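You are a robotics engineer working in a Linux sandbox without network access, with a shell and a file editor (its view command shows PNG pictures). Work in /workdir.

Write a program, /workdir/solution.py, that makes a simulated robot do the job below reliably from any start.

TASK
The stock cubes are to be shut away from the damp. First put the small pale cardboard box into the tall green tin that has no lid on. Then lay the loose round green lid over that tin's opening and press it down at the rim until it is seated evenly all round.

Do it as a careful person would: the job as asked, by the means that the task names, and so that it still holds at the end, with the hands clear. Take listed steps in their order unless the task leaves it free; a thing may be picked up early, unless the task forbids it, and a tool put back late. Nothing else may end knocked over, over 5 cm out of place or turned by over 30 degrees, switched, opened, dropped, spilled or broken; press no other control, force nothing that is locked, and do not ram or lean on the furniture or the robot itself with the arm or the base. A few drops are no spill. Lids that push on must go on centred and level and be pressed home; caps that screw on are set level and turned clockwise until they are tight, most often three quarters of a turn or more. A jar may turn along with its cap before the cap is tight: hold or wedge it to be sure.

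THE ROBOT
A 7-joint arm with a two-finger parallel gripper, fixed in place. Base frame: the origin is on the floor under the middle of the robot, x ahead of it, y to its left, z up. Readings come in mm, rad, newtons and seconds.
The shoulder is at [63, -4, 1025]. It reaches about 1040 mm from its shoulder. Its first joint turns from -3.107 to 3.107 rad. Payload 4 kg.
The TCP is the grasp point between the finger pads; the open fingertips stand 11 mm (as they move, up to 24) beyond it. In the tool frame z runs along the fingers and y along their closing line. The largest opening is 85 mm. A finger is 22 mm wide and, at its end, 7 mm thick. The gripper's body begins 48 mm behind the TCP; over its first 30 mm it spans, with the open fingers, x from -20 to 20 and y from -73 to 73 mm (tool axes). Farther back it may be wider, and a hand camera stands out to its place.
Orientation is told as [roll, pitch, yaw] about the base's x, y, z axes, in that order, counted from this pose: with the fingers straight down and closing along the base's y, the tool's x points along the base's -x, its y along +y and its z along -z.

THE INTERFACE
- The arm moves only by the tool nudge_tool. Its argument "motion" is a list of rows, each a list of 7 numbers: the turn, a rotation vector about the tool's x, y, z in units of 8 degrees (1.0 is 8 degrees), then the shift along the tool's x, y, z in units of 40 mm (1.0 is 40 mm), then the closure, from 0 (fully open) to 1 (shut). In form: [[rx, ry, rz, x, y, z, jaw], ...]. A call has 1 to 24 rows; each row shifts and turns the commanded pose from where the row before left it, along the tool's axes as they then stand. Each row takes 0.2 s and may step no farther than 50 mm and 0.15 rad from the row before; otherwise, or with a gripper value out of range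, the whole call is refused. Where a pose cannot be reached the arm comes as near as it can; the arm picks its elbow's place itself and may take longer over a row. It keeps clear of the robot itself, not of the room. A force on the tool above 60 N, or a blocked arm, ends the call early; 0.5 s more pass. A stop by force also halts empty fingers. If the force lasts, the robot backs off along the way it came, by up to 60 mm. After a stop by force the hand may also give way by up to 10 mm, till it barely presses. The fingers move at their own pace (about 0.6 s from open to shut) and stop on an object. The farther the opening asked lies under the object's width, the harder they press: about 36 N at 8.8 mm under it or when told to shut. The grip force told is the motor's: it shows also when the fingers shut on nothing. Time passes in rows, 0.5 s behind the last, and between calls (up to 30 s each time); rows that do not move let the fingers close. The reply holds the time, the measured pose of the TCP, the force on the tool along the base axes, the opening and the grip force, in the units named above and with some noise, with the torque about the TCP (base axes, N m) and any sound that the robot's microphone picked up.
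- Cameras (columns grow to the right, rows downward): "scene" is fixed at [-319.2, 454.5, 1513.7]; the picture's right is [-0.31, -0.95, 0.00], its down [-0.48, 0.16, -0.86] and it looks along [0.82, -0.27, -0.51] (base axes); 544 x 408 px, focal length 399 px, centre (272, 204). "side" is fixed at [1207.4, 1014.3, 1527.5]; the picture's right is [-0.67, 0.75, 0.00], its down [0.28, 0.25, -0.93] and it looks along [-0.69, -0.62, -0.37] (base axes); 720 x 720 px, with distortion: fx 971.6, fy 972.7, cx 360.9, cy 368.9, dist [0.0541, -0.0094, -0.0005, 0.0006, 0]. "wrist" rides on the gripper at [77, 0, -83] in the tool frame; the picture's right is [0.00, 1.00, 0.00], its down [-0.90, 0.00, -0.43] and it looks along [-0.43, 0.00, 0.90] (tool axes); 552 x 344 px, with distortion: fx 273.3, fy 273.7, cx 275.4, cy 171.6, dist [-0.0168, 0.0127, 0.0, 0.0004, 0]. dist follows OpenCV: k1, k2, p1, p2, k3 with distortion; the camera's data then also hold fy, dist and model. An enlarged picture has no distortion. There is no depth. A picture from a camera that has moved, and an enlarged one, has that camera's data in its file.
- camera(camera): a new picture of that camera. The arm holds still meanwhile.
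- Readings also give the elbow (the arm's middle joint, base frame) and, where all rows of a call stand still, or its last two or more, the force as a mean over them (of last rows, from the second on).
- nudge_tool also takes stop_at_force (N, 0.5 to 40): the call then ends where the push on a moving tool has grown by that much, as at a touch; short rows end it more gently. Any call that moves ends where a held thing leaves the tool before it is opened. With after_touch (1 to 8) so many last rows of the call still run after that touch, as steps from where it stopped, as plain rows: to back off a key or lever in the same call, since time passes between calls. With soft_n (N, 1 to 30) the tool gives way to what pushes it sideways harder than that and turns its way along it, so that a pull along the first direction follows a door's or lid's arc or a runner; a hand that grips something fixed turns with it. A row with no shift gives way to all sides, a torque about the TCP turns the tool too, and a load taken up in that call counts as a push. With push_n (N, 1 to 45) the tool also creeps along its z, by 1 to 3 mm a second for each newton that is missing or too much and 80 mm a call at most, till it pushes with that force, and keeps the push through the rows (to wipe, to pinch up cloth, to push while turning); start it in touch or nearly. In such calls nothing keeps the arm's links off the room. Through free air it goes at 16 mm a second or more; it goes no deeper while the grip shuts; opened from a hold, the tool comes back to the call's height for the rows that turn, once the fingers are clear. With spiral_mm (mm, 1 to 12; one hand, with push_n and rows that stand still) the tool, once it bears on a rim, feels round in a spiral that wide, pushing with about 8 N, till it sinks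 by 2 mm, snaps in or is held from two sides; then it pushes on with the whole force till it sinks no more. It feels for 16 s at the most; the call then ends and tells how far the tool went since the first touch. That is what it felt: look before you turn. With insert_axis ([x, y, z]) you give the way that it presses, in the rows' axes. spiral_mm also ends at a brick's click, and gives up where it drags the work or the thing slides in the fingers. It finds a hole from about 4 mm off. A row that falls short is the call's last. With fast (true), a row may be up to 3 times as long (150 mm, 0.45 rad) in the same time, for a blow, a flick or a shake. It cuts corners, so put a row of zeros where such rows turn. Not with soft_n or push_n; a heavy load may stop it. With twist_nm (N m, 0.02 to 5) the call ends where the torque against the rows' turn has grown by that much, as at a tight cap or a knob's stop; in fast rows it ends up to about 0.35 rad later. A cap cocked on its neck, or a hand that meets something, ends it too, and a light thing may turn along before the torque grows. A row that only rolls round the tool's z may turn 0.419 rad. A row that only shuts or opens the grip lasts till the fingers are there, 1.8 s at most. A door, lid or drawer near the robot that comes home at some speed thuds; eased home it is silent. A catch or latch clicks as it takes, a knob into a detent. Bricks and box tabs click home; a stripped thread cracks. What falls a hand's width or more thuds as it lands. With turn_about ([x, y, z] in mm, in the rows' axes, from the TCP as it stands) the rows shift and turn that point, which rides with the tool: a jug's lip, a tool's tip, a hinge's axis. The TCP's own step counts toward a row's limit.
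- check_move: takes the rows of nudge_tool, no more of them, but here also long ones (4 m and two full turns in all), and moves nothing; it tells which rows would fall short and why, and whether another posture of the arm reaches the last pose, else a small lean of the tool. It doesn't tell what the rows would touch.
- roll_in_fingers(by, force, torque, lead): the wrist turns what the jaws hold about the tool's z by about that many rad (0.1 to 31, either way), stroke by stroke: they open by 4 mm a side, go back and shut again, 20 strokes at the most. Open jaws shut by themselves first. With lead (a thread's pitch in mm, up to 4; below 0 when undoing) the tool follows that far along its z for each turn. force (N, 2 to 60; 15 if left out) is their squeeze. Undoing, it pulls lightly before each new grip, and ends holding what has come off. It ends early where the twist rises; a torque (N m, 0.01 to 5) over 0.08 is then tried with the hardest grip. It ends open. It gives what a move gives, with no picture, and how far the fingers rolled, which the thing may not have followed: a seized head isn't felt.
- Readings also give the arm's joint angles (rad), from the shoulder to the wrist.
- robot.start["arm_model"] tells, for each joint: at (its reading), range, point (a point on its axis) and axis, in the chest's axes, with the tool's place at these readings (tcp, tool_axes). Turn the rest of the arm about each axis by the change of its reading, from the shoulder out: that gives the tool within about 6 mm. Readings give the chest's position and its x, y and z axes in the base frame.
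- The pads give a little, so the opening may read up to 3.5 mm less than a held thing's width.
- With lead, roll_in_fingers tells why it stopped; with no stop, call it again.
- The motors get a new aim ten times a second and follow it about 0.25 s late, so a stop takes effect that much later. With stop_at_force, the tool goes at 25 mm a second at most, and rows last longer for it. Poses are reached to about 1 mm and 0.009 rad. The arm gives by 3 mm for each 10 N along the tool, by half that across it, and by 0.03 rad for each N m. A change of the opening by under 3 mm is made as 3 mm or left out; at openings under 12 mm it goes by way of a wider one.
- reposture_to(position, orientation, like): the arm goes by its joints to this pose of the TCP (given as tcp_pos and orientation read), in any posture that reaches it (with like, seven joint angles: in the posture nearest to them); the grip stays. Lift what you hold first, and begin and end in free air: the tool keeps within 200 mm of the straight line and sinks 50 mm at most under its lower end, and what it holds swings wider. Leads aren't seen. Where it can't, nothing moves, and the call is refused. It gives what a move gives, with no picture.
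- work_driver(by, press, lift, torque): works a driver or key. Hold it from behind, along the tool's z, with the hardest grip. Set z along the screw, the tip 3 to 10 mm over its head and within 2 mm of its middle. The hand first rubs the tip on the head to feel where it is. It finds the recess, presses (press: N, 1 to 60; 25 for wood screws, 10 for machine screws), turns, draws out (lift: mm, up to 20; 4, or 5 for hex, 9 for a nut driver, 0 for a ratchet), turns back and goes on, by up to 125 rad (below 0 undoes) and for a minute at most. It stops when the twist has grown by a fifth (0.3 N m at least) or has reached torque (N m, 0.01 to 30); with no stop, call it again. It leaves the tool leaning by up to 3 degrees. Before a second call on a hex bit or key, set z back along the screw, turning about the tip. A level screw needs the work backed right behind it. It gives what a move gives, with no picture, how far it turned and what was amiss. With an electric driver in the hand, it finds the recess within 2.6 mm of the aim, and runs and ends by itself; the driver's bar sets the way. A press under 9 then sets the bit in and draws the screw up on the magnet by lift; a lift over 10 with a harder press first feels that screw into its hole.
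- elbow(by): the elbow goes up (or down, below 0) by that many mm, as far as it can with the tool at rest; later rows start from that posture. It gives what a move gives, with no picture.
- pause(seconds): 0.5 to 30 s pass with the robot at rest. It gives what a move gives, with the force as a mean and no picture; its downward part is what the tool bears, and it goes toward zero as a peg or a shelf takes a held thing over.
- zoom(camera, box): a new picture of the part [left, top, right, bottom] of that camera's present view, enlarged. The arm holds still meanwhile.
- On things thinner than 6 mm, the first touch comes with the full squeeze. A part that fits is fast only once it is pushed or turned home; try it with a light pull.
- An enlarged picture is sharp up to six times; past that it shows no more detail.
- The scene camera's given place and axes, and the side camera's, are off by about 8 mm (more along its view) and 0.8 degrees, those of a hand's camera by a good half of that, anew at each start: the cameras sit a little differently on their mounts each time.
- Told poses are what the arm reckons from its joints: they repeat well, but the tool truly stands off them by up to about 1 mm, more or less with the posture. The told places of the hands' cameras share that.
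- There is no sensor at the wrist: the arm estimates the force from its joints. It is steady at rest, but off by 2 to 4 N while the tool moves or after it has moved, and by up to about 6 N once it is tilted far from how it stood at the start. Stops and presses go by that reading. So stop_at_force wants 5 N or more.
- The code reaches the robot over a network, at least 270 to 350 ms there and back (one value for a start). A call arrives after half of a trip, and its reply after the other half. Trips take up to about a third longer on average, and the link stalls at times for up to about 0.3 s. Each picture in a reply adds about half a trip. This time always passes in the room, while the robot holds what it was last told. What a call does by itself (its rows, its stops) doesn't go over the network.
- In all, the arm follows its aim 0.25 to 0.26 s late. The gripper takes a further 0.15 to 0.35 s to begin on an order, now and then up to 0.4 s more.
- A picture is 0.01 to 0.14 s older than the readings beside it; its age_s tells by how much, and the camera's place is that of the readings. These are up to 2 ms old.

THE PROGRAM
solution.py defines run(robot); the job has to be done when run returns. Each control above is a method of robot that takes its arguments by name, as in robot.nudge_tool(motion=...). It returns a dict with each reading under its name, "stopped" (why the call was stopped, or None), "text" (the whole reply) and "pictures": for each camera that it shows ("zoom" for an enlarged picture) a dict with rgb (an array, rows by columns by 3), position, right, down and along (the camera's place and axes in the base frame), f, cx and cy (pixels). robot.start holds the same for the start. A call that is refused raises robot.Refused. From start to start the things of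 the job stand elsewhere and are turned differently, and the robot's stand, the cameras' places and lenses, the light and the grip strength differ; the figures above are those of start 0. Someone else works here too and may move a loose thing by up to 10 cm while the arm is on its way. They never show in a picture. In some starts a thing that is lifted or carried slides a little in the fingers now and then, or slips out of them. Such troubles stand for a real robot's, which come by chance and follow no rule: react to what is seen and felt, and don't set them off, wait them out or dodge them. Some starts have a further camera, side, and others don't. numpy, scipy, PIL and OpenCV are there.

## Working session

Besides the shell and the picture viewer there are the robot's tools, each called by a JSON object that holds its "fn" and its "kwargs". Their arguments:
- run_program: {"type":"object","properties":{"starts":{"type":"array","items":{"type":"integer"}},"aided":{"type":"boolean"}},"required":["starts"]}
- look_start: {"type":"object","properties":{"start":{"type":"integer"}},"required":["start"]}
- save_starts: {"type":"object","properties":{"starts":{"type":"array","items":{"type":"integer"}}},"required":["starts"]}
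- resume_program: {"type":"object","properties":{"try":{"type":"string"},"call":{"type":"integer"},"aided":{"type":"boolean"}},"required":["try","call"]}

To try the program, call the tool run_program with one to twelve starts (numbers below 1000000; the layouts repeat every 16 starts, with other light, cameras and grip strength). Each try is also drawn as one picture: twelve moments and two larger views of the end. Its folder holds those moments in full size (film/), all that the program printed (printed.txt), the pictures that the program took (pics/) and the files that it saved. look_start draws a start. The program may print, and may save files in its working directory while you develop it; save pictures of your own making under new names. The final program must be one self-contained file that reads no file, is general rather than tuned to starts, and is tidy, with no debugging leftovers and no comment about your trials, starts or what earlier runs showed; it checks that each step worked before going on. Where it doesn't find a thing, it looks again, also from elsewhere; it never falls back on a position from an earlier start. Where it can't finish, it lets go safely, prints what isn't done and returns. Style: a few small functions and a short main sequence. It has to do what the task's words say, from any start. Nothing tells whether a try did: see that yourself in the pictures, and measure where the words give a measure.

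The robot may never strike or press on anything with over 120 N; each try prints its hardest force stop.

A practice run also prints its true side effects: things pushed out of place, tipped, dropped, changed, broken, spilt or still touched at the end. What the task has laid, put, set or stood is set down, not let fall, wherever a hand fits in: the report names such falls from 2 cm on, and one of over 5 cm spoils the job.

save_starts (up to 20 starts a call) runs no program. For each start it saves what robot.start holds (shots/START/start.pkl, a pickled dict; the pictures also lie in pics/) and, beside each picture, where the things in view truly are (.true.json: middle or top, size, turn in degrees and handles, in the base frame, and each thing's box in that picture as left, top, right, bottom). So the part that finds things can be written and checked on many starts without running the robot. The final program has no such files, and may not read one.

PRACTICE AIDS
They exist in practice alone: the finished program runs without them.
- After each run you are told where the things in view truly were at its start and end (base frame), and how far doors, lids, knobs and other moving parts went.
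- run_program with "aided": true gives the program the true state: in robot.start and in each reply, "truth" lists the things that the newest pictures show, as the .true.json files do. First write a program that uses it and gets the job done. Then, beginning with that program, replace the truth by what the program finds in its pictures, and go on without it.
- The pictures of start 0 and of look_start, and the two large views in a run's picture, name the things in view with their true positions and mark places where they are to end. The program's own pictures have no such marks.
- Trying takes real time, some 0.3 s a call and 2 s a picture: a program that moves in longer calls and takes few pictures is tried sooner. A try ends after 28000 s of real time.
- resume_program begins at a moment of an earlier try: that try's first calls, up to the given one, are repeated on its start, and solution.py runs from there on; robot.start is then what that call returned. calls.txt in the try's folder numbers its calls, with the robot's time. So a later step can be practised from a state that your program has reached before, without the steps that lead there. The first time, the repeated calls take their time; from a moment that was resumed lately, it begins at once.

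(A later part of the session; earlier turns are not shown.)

```bash
cd /workdir && for s in 16 23 27; do echo == $s; grep -E 'tin fit|cal |lay_lid/(look|touch|rel)|press_lid/grip' runs/032_start$s/log.txt | tail -n +2 | sed -e "s/camera {'camera': 'wrist'}//" -e "s/('box'[^)]*),//" -e "s/('tin'[^)]*),//" -e 's/J \[.*//' | cut -c1-170; done; grep -B1 TROUBLE runs/032_start{25,30}/log.txt | cut -c1-220 | grep left; grep -A2 'take/grip' runs/032_start30/log.txt | tail -8 | cut -c1-200
```

```text
== 16
   # tin fit [480.32 325.13] 112 120
   # cal [480.93 329.3    0.62   0.17  -0.27   0.63   0.96  -0.08] 0.92
   # tin fit [480.79 329.26] 112 120
   # tin fit [480.84 328.82] 99 106
57 persist/lay_lid/look   [  ('lid', [264.0, 517.0, 1132.0], 141.0, 9)]
   # tin fit [480.56 330.  ] 72 73
61 persist/lay_lid/look   [  ('lid', [479.0, 330.0, 1106.0], 113.0, 1)]
63 persist/lay_lid/look   [  ('lid', [480.0, 330.0, 1083.0], 113.0, 1)]
64 128.1 persist/lay_lid/touch nudge {'motion': 14, 'stop_at_force': 6} [418.9, 274.8, 1093.7] [0.134, -0.004, -0.904] F [0.5, -1.0, 1.2] gap 7.2 24.1 
65 persist/lay_lid/look   [  ('lid', [479.0, 331.0, 1074.0], 113.0, 3)]
66 131.0 persist/lay_lid/release/grip nudge {'motion': 5} [418.8, 275.2, 1094.1] [0.134, -0.004, -0.904] F [1.4, -0.5, 3.4] gap 18.7 0.0 
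71 persist/lay_lid/look   [  ('lid', [480.0, 331.0, 1071.0], 113.0, 2)]
72 141.0 press_lid/grip nudge {'motion': 5} [491.3, 312.6, 1177.5] [0.014, 0.0, -0.9] F [-0.5, -1.3, 0.4] gap 0.0 18.8 
145 305.0 press_lid/grip nudge {'motion': 5} [557.0, 306.9, 1114.8] [0.159, 0.002, -0.904] F [0.7, -0.5, -0.2] gap 85.1 0.1 
== 23
   # cal [364.07 371.45  -0.59  -0.07  -1.58   0.01   0.88   0.3 ] 0.89
   # tin fit [364.01 371.46] 109 120
   # tin fit [363.94 371.12] 93 106
56 persist/lay_lid/look   [  ('lid', [208.0, 585.0, 1128.0], 128.0, 12)]
   # tin fit [364.3  371.66] 71 76
61 persist/lay_lid/look   [  ('lid', [363.0, 371.0, 1105.0], 127.0, 1)]
64 persist/lay_lid/look   [  ('lid', [362.0, 371.0, 1083.0], 127.0, 1)]
65 126.4 persist/lay_lid/touch nudge {'motion': 14, 'stop_at_force': 6} [303.1, 312.1, 1093.5] [0.199, -0.009, -0.681] F [0.8, 0.9, 4.3] gap 7.7 43.9 
66 persist/lay_lid/look   [  ('lid', [362.0, 372.0, 1070.0], 128.0, 1)]
67 129.2 persist/lay_lid/release/grip nudge {'motion': 5} [303.3, 312.4, 1094.6] [0.199, -0.009, -0.681] F [1.8, 2.2, 4.7] gap 20.0 0.0 
75 persist/lay_lid/look   [  ('lid', [362.0, 372.0, 1070.0], 127.0, 1)]
76 142.3 press_lid/grip nudge {'motion': 5} [380.0, 358.0, 1178.2] [0.002, -0.003, -0.686] F [0.0, -1.4, 1.1] gap 0.0 35.1 
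163 323.3 press_lid/grip nudge {'motion': 5} [443.4, 352.8, 1112.6] [0.002, 0.002, -0.684] F [1.1, -0.8, -1.3] gap 84.7 0.0 
== 27
   # tin fit [596.15 289.6 ] 49 114
   # cal [594.9  291.39  -0.2   -0.61   1.18   0.14   0.04  -0.8 ] 0.9
   # tin fit [594.78 291.5 ] 101 110
   # tin fit [594.41 291.42] 94 107
56 persist/lay_lid/look   [  ('lid', [300.0, 551.0, 1135.0], 139.0, 6)]
   # tin fit [594.09 291.52] 73 77
60 persist/lay_lid/look   [  ('lid', [593.0, 292.0, 1106.0], 104.0, 0)]
62 persist/lay_lid/look   [  ('lid', [593.0, 292.0, 1083.0], 104.0, 0)]
63 124.7 persist/lay_lid/touch nudge {'motion': 14, 'stop_at_force': 6} [523.4, 247.4, 1092.9] [0.103, 0.0, -1.068] F [-0.2, -0.2, 1.1] gap 7.2 24.7 
64 persist/lay_lid/look   [  ('lid', [592.0, 292.0, 1070.0], 104.0, 0)]
65 127.5 persist/lay_lid/release/grip nudge {'motion': 5} [523.5, 247.5, 1093.4] [0.103, 0.0, -1.07] F [0.7, 0.4, 1.4] gap 18.8 0.1 
70 persist/lay_lid/look   [  ('lid', [593.0, 292.0, 1070.0], 104.0, 1)]
71 137.5 press_lid/grip nudge {'motion': 5} [590.9, 265.5, 1176.9] [0.143, 0.002, -1.077] F [-1.3, 0.8, -1.4] gap 0.0 18.6 
144 308.1 press_lid/grip nudge {'motion': 5} [665.1, 266.0, 1113.7] [0.379, 0.004, -1.072] F [-1.3, 1.4, -0.3] gap 84.7 0.0 
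--
52 103.3 persist/lay_lid/take_lid/take/grip nudge {'motion': 5} [197.5, 494.2, 747.7] [0.002, 0.0, -0.274] F [0.0, -0.7, -0.4] gap 10.4 23.5 J [1.2, 0.9, -0.1, 1.6, 0.1, 0.7, 1.5]  
53 104.6 persist/lay_lid/take_lid/move nudge {'motion': 2} [197.5, 494.5, 771.9] [-0.002, 0.0, -0.274] F [0.0, -0.5, -2.3] gap 9.9 23.8 J [1.2, 0.8, -0.1, 1.6, 0.1, 0.7, 1.5]  
54 106.0 persist/lay_lid/take_lid/move nudge {'motion': 16} [194.4, 497.5, 854.0] [0.003, 0.0, -0.274] F [1.4, -0.5, 0.0] gap 0.0 19.6 J [1.2, 0.7, -0.1, 1.5, 0.1, 0.9, 1.5] stopped in row 4: the held
--
67 133.4 persist/lay_lid/take_lid/take/grip nudge {'motion': 5} [192.2, 484.0, 747.2] [-0.003, 0.005, -0.26] F [-0.7, -1.1, -0.3] gap 10.4 23.6 J [1.2, 0.8, -0.1, 1.7, 0.2, 0.7, 1.5]  
68 134.8 persist/lay_lid/take_lid/move nudge {'motion': 2} [191.7, 484.4, 773.4] [-0.005, 0.005, -0.26] F [0.1, 0.2, -1.4] gap 9.9 23.6 J [1.2, 0.8, -0.1, 1.6, 0.2, 0.7, 1.5]  
69 139.0 persist/lay_lid/take_lid/move nudge {'motion': 16} [174.8, 501.5, 1167.1] [-0.007, 0.005, -0.26] F [-0.1, 0.6, -2.2] gap 9.9 23.9 J [1.3, 0.5, -0.2, 0.7, 0.1, 1.9, 1.5]  
```

```bash
cd /workdir && cat src/00_head.py src/10_motion.py
```

```text
"""Put the stock cube box into the open tin, lay the lid on and press it home.

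Lengths are in mm, angles in rad, places in the base frame.
"""
from collections import namedtuple
from itertools import product

import cv2
import numpy as np
from scipy import ndimage, optimize
from scipy.spatial.transform import Rotation

# The things.
TABLE = 720.0
TIN_HALF, TIN_CORNER, TIN_TOP = 119.0, 20.0, TABLE + 348.0
HOLE_RADIUS, NECK_DEPTH = 81.2, 10.0
LID_RADIUS, LID_HEIGHT, RIM_RADIUS = 86.0, 7.5, 82.0
BOX_SIZES = ((88.0, 24.0, 72.0), (88.0, 72.0, 24.0), (72.0, 24.0, 88.0))  # on edge, flat, on end

# The robot.
SHOULDER = np.array([60.0, 0.0, 1025.0])
UPPER_ARM, FOREARM, HAND_LENGTH, LINK_RADIUS = 420.0, 314.0, 309.5, 55.0
FULL_GAP, FINGERTIP = 85.0, 24.0
HAND_BALLS = np.array([[0, -50, -58, 25], [0, 50, -58, 25], [-32, 0, -103, 26], [75, -25, -108, 28],
                       [75, 25, -108, 28], [55, -22, -155, 28], [55, 22, -155, 28], [0, 0, -110, 42],
                       [0, 0, -170, 45], [0, 0, -240, 48]], float)  # x, y, z, radius in the tool frame
UP = np.array([0.0, 0.0, 1.0])
FINGERS_DOWN = np.diag([-1.0, 1.0, -1.0])
CRUISE = TIN_TOP + 100.0

Thing = namedtuple("Thing", "top yaw size", defaults=(0.0, None))  # top: the middle of its top face
Load = namedtuple("Load", "point axes gap")  # where it was taken, and the opening on it


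class Trouble(Exception):
    """A step did not work."""


# ---------------------------------------------------------------- moving

def turn(vector):
    return Rotation.from_rotvec(vector).as_matrix()


def heading(angle):
    return np.array([np.cos(angle), np.sin(angle), 0.0])


def bearing(point, origin=SHOULDER):
    return np.arctan2(point[1] - origin[1], point[0] - origin[0])


def apart(first, second):
    return np.linalg.norm((first - second)[:2])


def at_height(point, z):
    return np.array([point[0], point[1], z])


def tool_axes(yaw, tilt=(0.0, 0.0, 0.0)):
    return turn(tilt) @ turn(yaw * UP) @ FINGERS_DOWN


def tilt_of(downward):
    """The turn that takes straight down to this direction."""
    return np.cross(downward, UP) / np.sinc(np.arccos(np.clip(-downward[2], -1, 1)) / np.pi)


def yaw_of(axes):
    level = turn(-tilt_of(axes[:, 2])) @ axes
    return np.arctan2(-level[1, 0], -level[0, 0])


def last_joint(point, yaw):
    return (yaw - bearing(point)) % (2 * np.pi) - np.pi


def elbow_for(wrist):
    """Where the raised elbow is with the wrist there; None if the arm is too stretched or folded."""
    span = np.linalg.norm(wrist - SHOULDER)
    if not 300 < span < 718:
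        return None
    slope = (np.arcsin((wrist - SHOULDER)[2] / span)
             + np.arccos((span ** 2 + UPPER_ARM ** 2 - FOREARM ** 2) / (2 * span * UPPER_ARM)))
    return SHOULDER + UPPER_ARM * (np.cos(slope) * heading(bearing(wrist)) + np.sin(slope) * UP)


def leaned(point, axes, offset=(0.0, 0.0, 0.0)):
    """The axes, leaned outward just enough to bring that offset from the TCP to the point."""
    for lean in np.arange(0.0, 1.0, 0.01):
        result = turn(lean * heading(bearing(point) - np.pi / 2)) @ axes
        wrist = point - result @ offset - HAND_LENGTH * result[:, 2]
        elbow = elbow_for(wrist)
        if elbow is not None and (wrist - elbow) @ result[:, 2] > FOREARM * np.cos(1.93):
            return result
    raise Trouble("a place is out of reach")


def clearance(point, axes, tin):
    """The least room between the tin and the hand or arm, on the way down to that pose."""
    balls = []
    for z in np.linspace(point[2], CRUISE, 4):
        tcp = at_height(point, z)
        hand = leaned(tcp, axes)
        wrist = tcp - HAND_LENGTH * hand[:, 2]
        elbow = elbow_for(wrist)
        balls += [[*(tcp + hand @ ball[:3]), ball[3]] for ball in HAND_BALLS]
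        balls += [[*p, LINK_RADIUS] for end in (SHOULDER, wrist) for p in np.linspace(elbow, end, 8)]
    balls = np.array(balls)
    local = (balls[:, :3] - tin.top) @ turn(tin.yaw * UP)
    beside = np.linalg.norm(np.maximum(np.abs(local[:, :2]) - TIN_HALF + TIN_CORNER, 0), axis=1) - TIN_CORNER
    return np.min(np.hypot(np.maximum(beside, 0), np.maximum(local[:, 2], 0)) - balls[:, 3])


class Arm:
    """The robot with its newest readings, the sounds heard so far and its camera's mounting error."""

    def __init__(self, robot):
        self.robot, self.state, self.jaw, self.sounds = robot, robot.start, 0.0, ""
        self.mount = np.zeros(6)
        self.load = None

    def call(self, control, **arguments):
        try:
            reply = getattr(self.robot, control)(**arguments)
        except self.robot.Refused as refusal:
            raise Trouble(str(refusal)) from refusal
        self.state = {**self.state, **reply}
        self.sounds += "".join(line for line in reply["text"].splitlines() if line.startswith("heard"))
        if self.load and (self.state["finger_gap"] < self.load.gap - 4.5 or "left the tool" in str(reply["stopped"])):
            self.load = None
            raise Trouble("the load slipped out of the fingers")
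        return reply

    @property
    def tcp(self):
        return np.array(self.state["tcp_pos"], float)

    @property
    def axes(self):
        return Rotation.from_euler("xyz", self.state["orientation"]).as_matrix() @ FINGERS_DOWN

    def follow(self, poses, step, **options):
        """Go through the poses in rows of at most step; tells why it stopped, if it did."""
        rows, point, axes = [], self.tcp, self.axes
        for goal, goal_axes in poses:
            spin, shift = Rotation.from_matrix(axes.T @ goal_axes).as_rotvec(), goal - point
            count = int(max(np.linalg.norm(shift) / step, np.linalg.norm(spin) / 0.13)) + 1
            for _ in range(count):
                rows.append([*np.degrees(spin / count) / 8, *(axes.T @ shift / count / 40), self.jaw])
                axes = axes @ turn(spin / count)
            point = goal
        for first in range(0, len(rows), 24):
            reply = self.call("nudge_tool", motion=np.array(rows[first:first + 24]).tolist(), **options)
            if reply["stopped"] or "out of reach" in reply["text"]:
                return reply["stopped"] or "out of reach"
        return None

    def way_to(self, goal, axes, step):
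        """Poses along the straight line, turning the way that the last joint allows."""
        yaw, tilt, end_tilt = yaw_of(self.axes), tilt_of(self.axes[:, 2]), tilt_of(axes[:, 2])
        wound = bearing(self.tcp) + self.state["joint angles"][6] - np.pi
        yaw += 2 * np.pi * np.round((wound - yaw) / (2 * np.pi))
        end_yaw = bearing(goal) + last_joint(goal, yaw_of(axes)) - np.pi
        angle = np.hypot(end_yaw - yaw, np.linalg.norm(end_tilt - tilt))
        count = int(max(np.linalg.norm(goal - self.tcp) / step, angle / 0.11)) + 1
        for share in np.arange(1, count + 1) / count:
            point = self.tcp + share * (goal - self.tcp)
            yield point, leaned(point, tool_axes(yaw + share * (end_yaw - yaw), tilt + share * (end_tilt - tilt)))

    def move(self, goal, axes=None):
        """Go through free air, slower with a load, and make sure of having got there."""
        axes, step = self.axes if axes is None else axes, 25.0 if self.load else 40.0
        for _ in range(3):
            stopped = self.follow(list(self.way_to(goal, axes, step)), step)
            if stopped and stopped != "out of reach":
                raise Trouble(stopped)
            if abs(self.state["joint angles"][2]) > 0.4:
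                self.call("elbow", by=100)
            if np.linalg.norm(self.tcp - goal) < 4:
                return
        raise Trouble("the arm did not get where it was sent")

    def rise(self):
        if self.tcp[2] < CRUISE - 10:
            self.move(at_height(self.tcp, CRUISE))

    def travel(self, goal, axes):
        """Rise, cross above everything on the table and come down."""
        self.rise()
        self.move(at_height(goal, max(goal[2], CRUISE)), axes)
        if goal[2] < CRUISE:
            self.move(goal, axes)

    def unwind(self, goal, yaw):
        """Go by the joints, high over the table, into the upright posture that the moves rely on."""
        angles = Rotation.from_matrix(leaned(goal, tool_axes(yaw)) @ FINGERS_DOWN).as_euler("xyz")
        self.call("reposture_to", position=goal.tolist(), orientation=angles.tolist(),
                  like=[float(bearing(goal)), 0.3, 0.0, 0.9, 0.0, 1.9, float(last_joint(goal, yaw))])

    def touch(self, goal, step=1.5):
        """Go gently toward the goal; tells whether the hand met something on the way."""
        stopped = self.follow([(goal, self.axes)], step, stop_at_force=6)
        if stopped == "out of reach":
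            raise Trouble(stopped)
        return bool(stopped)

    def grip(self, gap):
        self.jaw, self.load = 1 - min(gap / FULL_GAP, 1.0), None
        self.call("nudge_tool", motion=[[0, 0, 0, 0, 0, 0, self.jaw]] * 5)

    def take(self, gap, least, most):
        """Close to that gap on a thing whose thickness is within those bounds."""
        self.grip(gap)
        if not least < self.state["finger_gap"] < most:
            raise Trouble("the fingers did not close on the thing")
        self.load = Load(self.tcp, self.axes, self.state["finger_gap"])

    def release(self):
        self.grip(self.state["finger_gap"] + 12)

    def aim(self, target, distance, yaw):
        """Hold the hand that far off the target, with the target in its camera's free view."""
        yaw = bearing(target) + np.clip(last_joint(target, yaw), -2.7, 2.7) - np.pi
        offset = np.array([45.0 - 0.22 * distance, 0.0, distance])
        axes = leaned(target, tool_axes(yaw), offset)
        self.travel(target - axes @ offset, axes)

    def look(self, camera="wrist"):
        picture = self.call("camera", camera=camera)["pictures"][camera]
        return remounted(picture, self.mount) if camera == "wrist" else picture
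```

```bash
cd /workdir && cat src/20_seeing.py
```

```text
# ---------------------------------------------------------------- seeing

def camera_axes(picture):
    return np.array([picture["right"], picture["down"], picture["along"]], float)


def remounted(picture, mount):
    """The picture with its camera shifted and turned by the measured error of its mount."""
    axes = camera_axes(picture).T
    right, down, along = (axes @ turn(mount[3:])).T
    return dict(picture, position=picture["position"] + axes @ mount[:3], right=right, down=down, along=along)


def sample(picture, image, points):
    """The image's values where the points show in it; NaN for those out of view."""
    local = (points - picture["position"]) @ camera_axes(picture).T
    x, y = np.moveaxis(np.clip(local[..., :2] / np.maximum(local[..., 2:], 1e-6), -1.5, 1.5), -1, 0)
    k1, k2, p1, p2, k3 = picture.get("dist", np.zeros(5))
    r2 = x * x + y * y
    scale = 1 + k1 * r2 + k2 * r2 ** 2 + k3 * r2 ** 3
    column = picture["cx"] + picture["f"] * (x * scale + 2 * p1 * x * y + p2 * (r2 + 2 * x * x))
    row = picture["cy"] + picture.get("fy", picture["f"]) * (y * scale + 2 * p2 * x * y + p1 * (r2 + 2 * y * y))
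    return ndimage.map_coordinates(image, [row, column], order=1, cval=np.nan)


def channels(picture):
    return np.moveaxis(cv2.GaussianBlur(picture["rgb"].astype(np.float32) / 100, (0, 0), 0.7), -1, 0)


def paint(picture):
    """High on lit green paint, low in the dark of the tin and on all that is not green."""
    red, green, blue = channels(picture)
    return green - (red + blue) / 2


def greenness(picture):
    red, green, _ = channels(picture)
    return np.log((green + 0.2) / (red + 0.2))


def paleness(picture):
    red, green, blue = channels(picture)
    return (2 * np.minimum(red, green) + blue) / 3


def spokes(count, normal=UP):
    first = np.cross([0.0, 1.0, 0.0], normal)
    first /= np.linalg.norm(first)
    angles = np.linspace(0, 2 * np.pi, count, endpoint=False)[:, None]
    return np.cos(angles) * first + np.sin(angles) * np.cross(normal, first)


def ring(high, low):
    """A pattern, that is pairs of points, the first brighter than the second: here at two radii."""
    return np.stack([high * spokes(36), low * spokes(36)], 1)


def rectangle(length, width, yaw, margins):
    """The pattern of a rectangle that is brighter than what lies those margins outside it."""
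    pairs = []
    for side, (half, span) in enumerate([(length / 2, width), (width / 2, length)] * 2):
        outward, along = heading(yaw + side * np.pi / 2), heading(yaw + (side + 1) * np.pi / 2)
        for share, margin in product(np.linspace(-0.35, 0.35, min(5, int(span / 12))), margins):
            edge = half * outward + share * span * along
            pairs.append([edge - margins[0] * outward, edge + margin * outward])
    return np.array(pairs)


def best_match(picture, image, patterns, near, reach, cell):
    """Slide level patterns about a place: the score, middle and index of the one that fits best."""
    size, rim = int(reach / cell), int(np.abs(patterns).max() / cell) + 1
    steps = np.arange(-size - rim, size + rim + 1) * cell
    grid = near + np.stack(np.meshgrid(steps, steps, [0.0], indexing="ij"), -1)[:, :, 0]
    windows = np.lib.stride_tricks.sliding_window_view(sample(picture, image, grid), (2 * size + 1,) * 2)
    matches = []
    for index, pattern in enumerate(patterns):
        i, j, _ = (rim + np.rint(pattern / cell).astype(int)).T
        falls = np.nan_to_num(windows[i[0], j[0]] - windows[i[1], j[1]])
        scores = falls.mean(0) - falls.std(0) / 2
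        i, j = np.unravel_index(scores.argmax(), scores.shape)
        matches.append((float(scores[i, j]), grid[rim + i, rim + j], index))
    return max(matches, key=lambda match: match[0])


def circle_edges(picture, image, centre, low, high, normal=UP):
    """Sight lines, in the camera's axes, to the first clear rise of the image from one radius to the other."""
    directions, radii = spokes(120, normal), np.linspace(low, high, int(5 * abs(high - low)))
    profiles = sample(picture, image, centre + directions[:, None] * radii[:, None])
    rises = np.nan_to_num(ndimage.gaussian_filter1d(profiles, 2, order=1))
    peaks = (rises == ndimage.maximum_filter1d(rises, 7)) & (rises > 0.25 * np.percentile(rises.max(1), 85))
    points = (centre + directions * radii[peaks.argmax(1), None])[peaks.any(1)]
    return (points - picture["position"]) @ camera_axes(picture).T


def distances(picture, sights, centre, normal=UP):
    """How far from the centre the sight lines cross its plane."""
    rays = sights @ camera_axes(picture)
    offset = picture["position"] - centre
    return np.linalg.norm(offset - rays * (offset @ normal / (rays @ normal))[:, None], axis=1)


def robust_fit(misses, guess, **options):
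    return optimize.least_squares(misses, guess, loss="cauchy", f_scale=0.5, **options)


def hole_edges(picture, top):
    return circle_edges(picture, paint(picture), top - NECK_DEPTH * UP, HOLE_RADIUS - 10, HOLE_RADIUS + 10)


def hole_misses(picture, sights, xy):
    """The dark of the opening is bounded by the neck's upper or lower edge, whichever hides more."""
    upper, lower = (distances(picture, sights, at_height(xy, z)) for z in (TIN_TOP, TIN_TOP - NECK_DEPTH))
    return np.maximum(upper, lower) - HOLE_RADIUS


def guess_tin(picture, near, reach):
    return best_match(picture, -paint(picture), [ring(HOLE_RADIUS - 12, HOLE_RADIUS + 12)], near, reach, 5)[:2]


def spot_tin(picture, near):
    score, top = guess_tin(picture, near, 300)
    note("tin", score, top)
    if score < 0.08:
        return None
    sights = hole_edges(picture, top)
    fit = robust_fit(lambda xy: hole_misses(picture, sights, xy), top[:2])
    note("tin fit", fit.x, np.sum(np.abs(fit.fun) < 1.5), len(fit.fun))
    if np.sum(np.abs(fit.fun) < 1.5) < 30:
        return None
    top, yaws = at_height(fit.x, TIN_TOP), np.radians(np.arange(0, 90, 2))
    squares = [rectangle(2 * TIN_HALF, 2 * TIN_HALF, yaw, [6]) for yaw in yaws]
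    return Thing(top, yaws[best_match(picture, paint(picture), squares, top, 4, 2)[2]])


def spot_box(picture, near):
    """The box standing or lying at the height of that place."""
    def match(size, yaws, near, reach, cell, margins):
        patterns = [rectangle(*size[:2], yaw, margins) for yaw in yaws]
        score, top, index = best_match(picture, paleness(picture), patterns, near, reach, cell)
        return score, Thing(top, yaws[index], size)

    level = TIN_TOP if near[2] >= TIN_TOP else TABLE
    score, box = max((match(size, np.radians(np.arange(0, 180, 12)), at_height(near, level + size[2]), 260, 4, [7, 20])
                      for size in BOX_SIZES), key=lambda found: found[0])
    note("box", score, box)
    if score < 0.6:
        return None
    return match(box.size, box.yaw + np.radians(np.arange(-12, 13, 2)), box.top, 12, 1, [3, 6])[1]


def spot_lid(picture, near):
    """The lid lying on the table."""
    image = greenness(picture)
    score, top, _ = best_match(picture, image, [ring(LID_RADIUS - 5, LID_RADIUS + 5)],
                               at_height(near, TABLE + LID_HEIGHT), 300, 3)
    note("lid", score, top)
    if score < 0.08:
        return None
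    sights = circle_edges(picture, image, top, LID_RADIUS + 7, LID_RADIUS - 7)
    fit = robust_fit(lambda xy: distances(picture, sights, at_height(xy, top[2])) - LID_RADIUS, top[:2])
    note("lid fit", fit.x, np.sum(np.abs(fit.fun) < 1.5), len(fit.fun))
    return Thing(at_height(fit.x, top[2]))


def spot_held_lid(picture, tcp, axes, depth):
    """The middle and the downward axis, in the tool frame, of a lid pinched that far beyond the TCP."""
    def pose(x):
        lid = turn([x[0], x[1], 0.0]) @ turn(x[2] * UP)
        return np.array([0.0, x[3] - 4, x[4] + depth]) + LID_RADIUS * lid[:, 1], lid[:, 2]

    def placed(x):
        middle, normal = pose(x)
        return tcp + axes @ middle, axes @ normal

    def contrast(x):
        middle, normal = placed(x)
        inside, outside = sample(picture, image, middle + np.multiply.outer([83.0, 89.0], spokes(48, normal)))
        return np.clip(np.nan_to_num(inside - outside), -0.25, 0.25).sum()

    image, swings = greenness(picture), np.arange(-0.36, 0.37, 0.06)
    x = max(product(np.arange(-0.1, 0.6, 0.05), swings, swings, [0.0], [0.0]), key=contrast)
    for span in (7, 4):
        middle, normal = placed(x)
        sights = circle_edges(picture, image, middle, LID_RADIUS + span, LID_RADIUS - span, normal)
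        fit = robust_fit(lambda x: np.r_[2 * (distances(picture, sights, *placed(x)) - LID_RADIUS), np.repeat(x[3:] / 4, 8)],
                         x, x_scale=[0.01, 0.01, 0.01, 1, 1])
        x = fit.x
    note("held", np.degrees(x[:3]).round(1), x[3:].round(1), np.sum(np.abs(fit.fun) < 1) - 16, len(sights), placed(x)[0].round(1), placed(x)[1].round(3))
    return pose(x)
```

```bash
cd /workdir && cat src/30_job.py; cat dev/spy.py dev/mk.sh dev/rep.py dev/lib.py; ls dev runs | head -150
```

```text
# ---------------------------------------------------------------- finding

def find_tin(arm, near, yaw):
    """The tin, measured from right above. Looks near the place first, then all round."""
    arc = [at_height(SHOULDER + 480 * heading(bearing(near) + a), TIN_TOP) for a in (0, 0.5, -0.5, 1, -1, 1.5, -1.5)]
    for index, place in enumerate([near, None] + arc):
        if place is None:
            place = guess_tin(arm.look("scene"), near, 400)[1]
        for _ in range(3):
            arm.aim(place, 125, bearing(place) + yaw)
            tin = spot_tin(arm.look(), place)
            if tin is None:
                break
            if apart(tin.top, place) < 25:
                return tin
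            place = tin.top
    raise Trouble("the open tin is nowhere to be seen")


def calibrate(arm, tin):
    """Measure how the hand camera sits on its mount, from four views of the tin's opening."""
    for _ in range(3):
        arm.mount, views = np.zeros(6), []
        for yaw, distance in ((-1.0, 160), (-2.4, 105), (-3.9, 160), (-5.2, 105)):
            arm.aim(tin.top + 30 * heading(bearing(tin.top) + yaw - np.pi / 2), distance, bearing(tin.top) + yaw)
            picture = arm.look()
            views.append((picture, hole_edges(picture, guess_tin(picture, tin.top, 150)[1])))
        spread = np.array([4, 4, 4, 0.008, 0.008, 0.008])
        fit = robust_fit(lambda x: np.concatenate([hole_misses(remounted(picture, x[2:] * spread), sights, x[:2])
                                                   for picture, sights in views] + [x[2:] / 2] * 4),
                         np.r_[tin.top[:2], np.zeros(6)])
        note("cal", fit.x.round(2), np.mean(np.abs(fit.fun) < 1))
        if np.mean(np.abs(fit.fun) < 1) > 0.75:
            arm.mount = fit.x[2:] * spread
            return spot_tin(remounted(picture, arm.mount), tin.top) or tin
        tin = find_tin(arm, tin.top, -1.0)
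    raise Trouble("the hand camera could not be checked")


def search(arm, spot, tin, side):
    """Look down all round the tin, from the given side on, until the thing shows."""
    for radius, angle in [(290, 1.4), (290, 2.1), (290, 0.7), (520, 1.4), (290, -1.4), (290, -0.7), (290, -2.1),
                          (250, 0.0), (520, -1.4), (520, 2.0), (520, -2.0)]:
        place = at_height(tin.top + radius * heading(bearing(tin.top) + side * angle), TABLE)
        arm.aim(place, 500, bearing(tin.top, place))
        thing = spot(arm.look(), place)
        if thing is not None:
            return thing
    raise Trouble("it is nowhere to be seen")


def close_in(arm, thing, spot, grasps, tin):
    """Hover over the best grasp until a last look confirms the thing's place; gives that grasp."""
    for _ in range(4):
        point, axes = best_grasp(grasps(thing), tin)
        arm.travel(point + 90 * UP, axes)
        before, thing = thing, spot(arm.look(), thing.top)
        if thing is None:
            break
        if apart(thing.top, before.top) < 15 and thing.size == before.size:
            return thing, *max(grasps(thing), key=lambda grasp: np.trace(grasp[1].T @ axes))[:2]
    raise Trouble("it is no longer where it was seen")


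def best_grasp(grasps, tin):
    """The least awkward of the grasps that leave room to the tin."""
    rated = [(clearance(point, axes, tin), awkward, point, axes) for point, axes, awkward in grasps
             if abs(last_joint(point, yaw_of(axes))) < 2.8]
    room, _, point, axes = max(rated, key=lambda grasp: min(grasp[0], 30) + min(grasp[0], 60) / 20 - grasp[1])
    note("grasp", room, _, point, tilt_of(axes[:, 2]))
    if room < 4:
        raise Trouble("there is no room for the hand beside the tin")
    return point, axes


# ---------------------------------------------------------------- the box

def box_grasps(box):
    point = box.top - min(15, box.size[2] - 22) * UP
    for flip, pitch, roll in product((0, np.pi), (0, 0.25, -0.25, 0.5, -0.5), (0, 0.2, -0.2, 0.4, -0.4)):
        tilt = pitch * heading(box.yaw + np.pi / 2) + roll * heading(box.yaw)
        yield point, leaned(point, tool_axes(box.yaw + flip, tilt)), 20 * abs(pitch) + 50 * abs(roll)


def take_box(arm, tin):
    arm.grip(FULL_GAP)
    box, point, axes = close_in(arm, search(arm, spot_box, tin, -1), spot_box, box_grasps, tin)
    width = box.size[1]
    arm.grip(width + 32)
    arm.move(point + 45 * UP, axes)
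    if arm.touch(point, 5):
        raise Trouble("the fingers met something on the way down to the box")
    arm.take(width - 7, width - 4, width + 8)
    arm.rise()


def drop_in(arm, tin):
    """Lower the box as deep as the hand fits through the neck, and let go there."""
    axes = tool_axes(bearing(tin.top) + 2.0)
    arm.move(at_height(tin.top, CRUISE), axes)
    arm.move(tin.top + 70 * UP, axes)
    if arm.touch(tin.top - 70 * UP, 5):
        raise Trouble("the hand met the tin on the way in")
    arm.release()
    arm.rise()


def stow_box(arm, tin):
    take_box(arm, tin)
    tin = find_tin(arm, tin.top, 2.0)
    drop_in(arm, tin)
    arm.grip(FULL_GAP)
    arm.aim(tin.top, 100, bearing(tin.top) + 2.0)
    arm.look()
    return tin


# ---------------------------------------------------------------- the lid

def lid_grasps(lid):
    """Pinches of the rim, with the lid lying along the tool's y."""
    for swing in (0, -0.4, 0.4, -0.8, 0.8, -1.2, 1.2, -1.6, -2.0):
        inward = bearing(lid.top) + swing
        point = lid.top - RIM_RADIUS * heading(inward) + 20 * UP
        yield point, leaned(point, tool_axes(inward - np.pi / 2)), 5 * abs(swing)


def take_lid(arm, tin):
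    arm.grip(FULL_GAP)
    lid, point, axes = close_in(arm, search(arm, spot_lid, tin, 1), spot_lid, lid_grasps, tin)
    arm.grip(28)
    arm.move(point + 15 * UP, axes)
    if not arm.touch(point - 8 * UP) or arm.tcp[2] > point[2] + 2:
        raise Trouble("the fingers did not come down astride the lid's rim")
    arm.move(arm.tcp + 3 * UP, axes)
    arm.take(0, 5, 13)
    arm.move(arm.tcp + 25 * UP)
    arm.move(at_height(arm.tcp + 25 * heading(bearing(lid.top, tin.top)), CRUISE))


def lay_lid(arm, tin):
    take_lid(arm, tin)
    middle, normal = spot_held_lid(arm.look(), arm.tcp, arm.axes, 20.0)
    tin = find_tin(arm, tin.top, -np.pi / 2)
    axes = tool_axes(bearing(tin.top) - np.pi / 2)
    axes = turn(-tilt_of(axes @ normal)) @ axes
    point = tin.top - axes @ middle
    arm.move(point + 40 * UP, axes)
    arm.look()
    arm.move(point + 18 * UP, axes)
    arm.look()
    touched = arm.touch(point - 2 * UP)
    note("laid", touched, arm.tcp - point)
    arm.look()
    arm.release()
    arm.move(arm.tcp + 30 * UP)
    arm.grip(FULL_GAP)
    arm.aim(tin.top, 110, bearing(tin.top) - np.pi / 2)
    arm.look()
    return tin


def feel(arm, point, axes):
    """The height of the surface at that place, by a light touch with the shut fingertips."""
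    tcp = point - FINGERTIP * axes[:, 2]
    arm.move(tcp + 16 * UP, axes)
    if not arm.touch(tcp - 12 * UP):
        raise Trouble("the fingertips found nothing where the tin's top should be")
    return point[2] + arm.tcp[2] - tcp[2]


def back_off(arm):
    arm.call("nudge_tool", motion=[[0, 0, 0, 0, 0, -0.3, arm.jaw]] * 3)


def press_lid(arm, tin):
    arm.grip(0)
    corners = [heading(tin.yaw + np.pi / 4 + k * np.pi / 2) for k in range(4)]
    axes = leaned(tin.top + 115 * heading(bearing(tin.top)) + 45 * UP, tool_axes(bearing(tin.top) - np.pi / 2))
    for radius in (112, 60):
        heights = []
        for corner in corners:
            heights.append(feel(arm, tin.top + radius * corner, axes) - TIN_TOP)
            arm.move(arm.tcp + 18 * UP)
        note("felt", radius, np.round(heights, 1))
    for corner in corners:
        place = tin.top + 61 * corner
        feel(arm, place, leaned(place + 40 * UP, tool_axes(bearing(tin.top) - np.pi / 2)))
        for force in (20, 30, 42):
            arm.call("nudge_tool", motion=[[0, 0, 0, 0, 0, 0, arm.jaw]] * 8, push_n=force)
        back_off(arm)
        note("pressed", arm.sounds)
    for radius in (60, 82):
        heights = []
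        for corner in corners:
            heights.append(feel(arm, tin.top + radius * corner, axes) - TIN_TOP)
            arm.move(arm.tcp + 18 * UP)
        note("felt", radius, np.round(heights, 1))
    arm.grip(FULL_GAP)
    arm.aim(tin.top, 110, bearing(tin.top) - np.pi / 2)
    arm.look()


def let_go(arm):
    """Set any load down where it was taken, and lift the hand clear."""
    if arm.load:
        point, axes, _ = arm.load
        arm.travel(point + 50 * UP, axes)
        arm.touch(point, 3)
    arm.release()
    arm.rise()


def persist(step, arm, tin):
    for _ in range(4):
        try:
            return step(arm, tin)
        except Trouble as trouble:
            note("TROUBLE", trouble)
            last = trouble
            let_go(arm)
    raise last


def run(robot):
    arm = Arm(robot)
    near = max((guess_tin(picture, at_height(SHOULDER, TIN_TOP), 800) for picture in robot.start["pictures"].values()),
               key=lambda guess: guess[0])[1]
    arm.unwind(near + 150 * UP, bearing(near) - 1.0)
    tin = calibrate(arm, find_tin(arm, near, -1.0))
    tin = persist(stow_box, arm, tin)
    tin = persist(lay_lid, arm, tin)
    press_lid(arm, tin)


import pickle as _pk
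np.set_printoptions(suppress=True, precision=2, linewidth=200)
def _things(l):
    return [(t['name'].split()[-1], t.get('centre'), t.get('yaw'), t.get('tilt')) for t in l.get('truth', []) if t['name'].split()[-1] in ('box', 'tin', 'lid')]
class _Spy:
    def __init__(s, r): s.r = r; s.start = r.start; s.Refused = r.Refused; s.n = 0; s.log = open('log.txt', 'w'); s.dump(r.start); s.last = r.start
    def dump(s, l):
        if l.get('pictures'): _pk.dump({k: v for k, v in l.items() if k != 'arm_model'}, open('p%03d.pkl' % s.n, 'wb'))
    def __getattr__(s, n):
        def f(**k):
            l = getattr(s.r, n)(**k); s.n += 1
            import sys
            fr = sys._getframe(1); names = []
            while fr and fr.f_code.co_name != '_run': names.append(fr.f_code.co_name); fr = fr.f_back
            extra = [x[:110] for x in l['text'].split('\n') if x.startswith(('heard', 'out of'))]
            where = '/'.join(x for x in names[:0:-1][1:] if x not in ('follow', 'call'))
            if 'tcp_pos' in l:
                s.last = l
                print(s.n, l.get('time'), where, n[:5], {a: (b if a != 'motion' else len(b)) for a, b in k.items()}, l.get('tcp_pos'), l.get('orientation'), 'F', l.get('force'), 'gap', l.get('finger_gap'), l.get('grip_force'), 'J', np.round(l.get('joint angles'), 1).tolist(), (l['stopped'] or '')[:70], extra or '', file=s.log, flush=True)
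            else:
                print(s.n, where, n, k, extra or '', _things(l) or '', file=s.log, flush=True)
            s.dump({**{q: s.last.get(q) for q in ('tcp_pos', 'orientation', 'finger_gap')}, **l, 'where': where})
            return l
        return f
_main = run
def _run(robot):
    global _log
    spy = _Spy(robot); _log = spy.log
    return _main(spy)
def note(*a): print('   #', *[round(float(x), 2) if isinstance(x, float) else x for x in a], file=_log, flush=True)
run = _run
cd /workdir && cat src/*.py $@ dev/spy.py > solution.py
import sys,glob,re
for d in sorted(glob.glob(f'runs/{sys.argv[1]}_start*'),key=lambda x:int(x.split('start')[1])):
    L=open(d+'/log.txt').read().split('\n'); out=[]; lid=None
    for l in L:
        m=re.search(r"\('lid', (\[.*?\]), [-\d.]+, (\d+)\)",l)
        if m: lid=(m.group(1),m.group(2))
        if 'heard' in l and not l.startswith('   #'): out.append('{%s@%s %s}'%(re.search(r'heard: ([^\']*)',l).group(1),l.split()[0],l.split()[2].split('/')[-1]))
        if not l.startswith('   #'): continue
        w=l[5:]
        if w.startswith('cal'): out.append('cal '+w.split()[-1])
        elif w.startswith(('tin fit','lid fit')): out.append('('+'/'.join(w.split()[-2:])+')')
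        elif w.startswith(('tin','lid ','box')): out.append(' '.join(w.split()[:2]))
        elif w.startswith('grasp'): out.append('room %s/%s'%tuple(w.split()[1:3]))
        elif w.startswith('pressed'): pass
        elif w.startswith('held'): out.append('\n    '+w+' TRUE '+str(lid)+'\n    ')
        else: out.append('| '+w)
    print(d[5:],re.sub(r' +',' ',' '.join(out)),'END',lid)
import glob
exec(''.join(open(f).read() for f in sorted(glob.glob('src/*.py'))))
from data import *
dev:
base.py
collect.py
data.py
e1.py
e10.py
e11.py
e2.py
e3.py
e4.py
e5.py
e6.py
e7.py
e8.py
e9.py
lib.py
lidfit.py
lids.py
m1.py
m2.py
m3.py
m4.py
mk.sh
mont.py
rep.py
side12.py
spy.py
t_box.py
t_cal.py
t_find.py
t_prof.py
t_yel.py
track.py
var.sh

runs:
002_start1
003_start12
004_start12
005_start12
006_start12
007_start12
008_start12
009_start12
010_start12
011_start12
012_start12
013_start12
014_start12
015_start12
016_start12
017_start12
018_start12
019_start12
020_start12
021_start12
022_start12
023_start12
024_start12
025_start12
026_start16
026_start25
026_start27
027_start16
027_start17
027_start18
027_start19
027_start20
027_start21
027_start22
027_start23
028_start17
028_start18
028_start23
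028_start24
028_start25
028_start26
028_start27
028_start28
028_start29
028_start30
028_start31
029_start28
030_start28
031_start28
032_start16
032_start17
032_start18
032_start23
032_start25
032_start26
032_start27
032_start30
```

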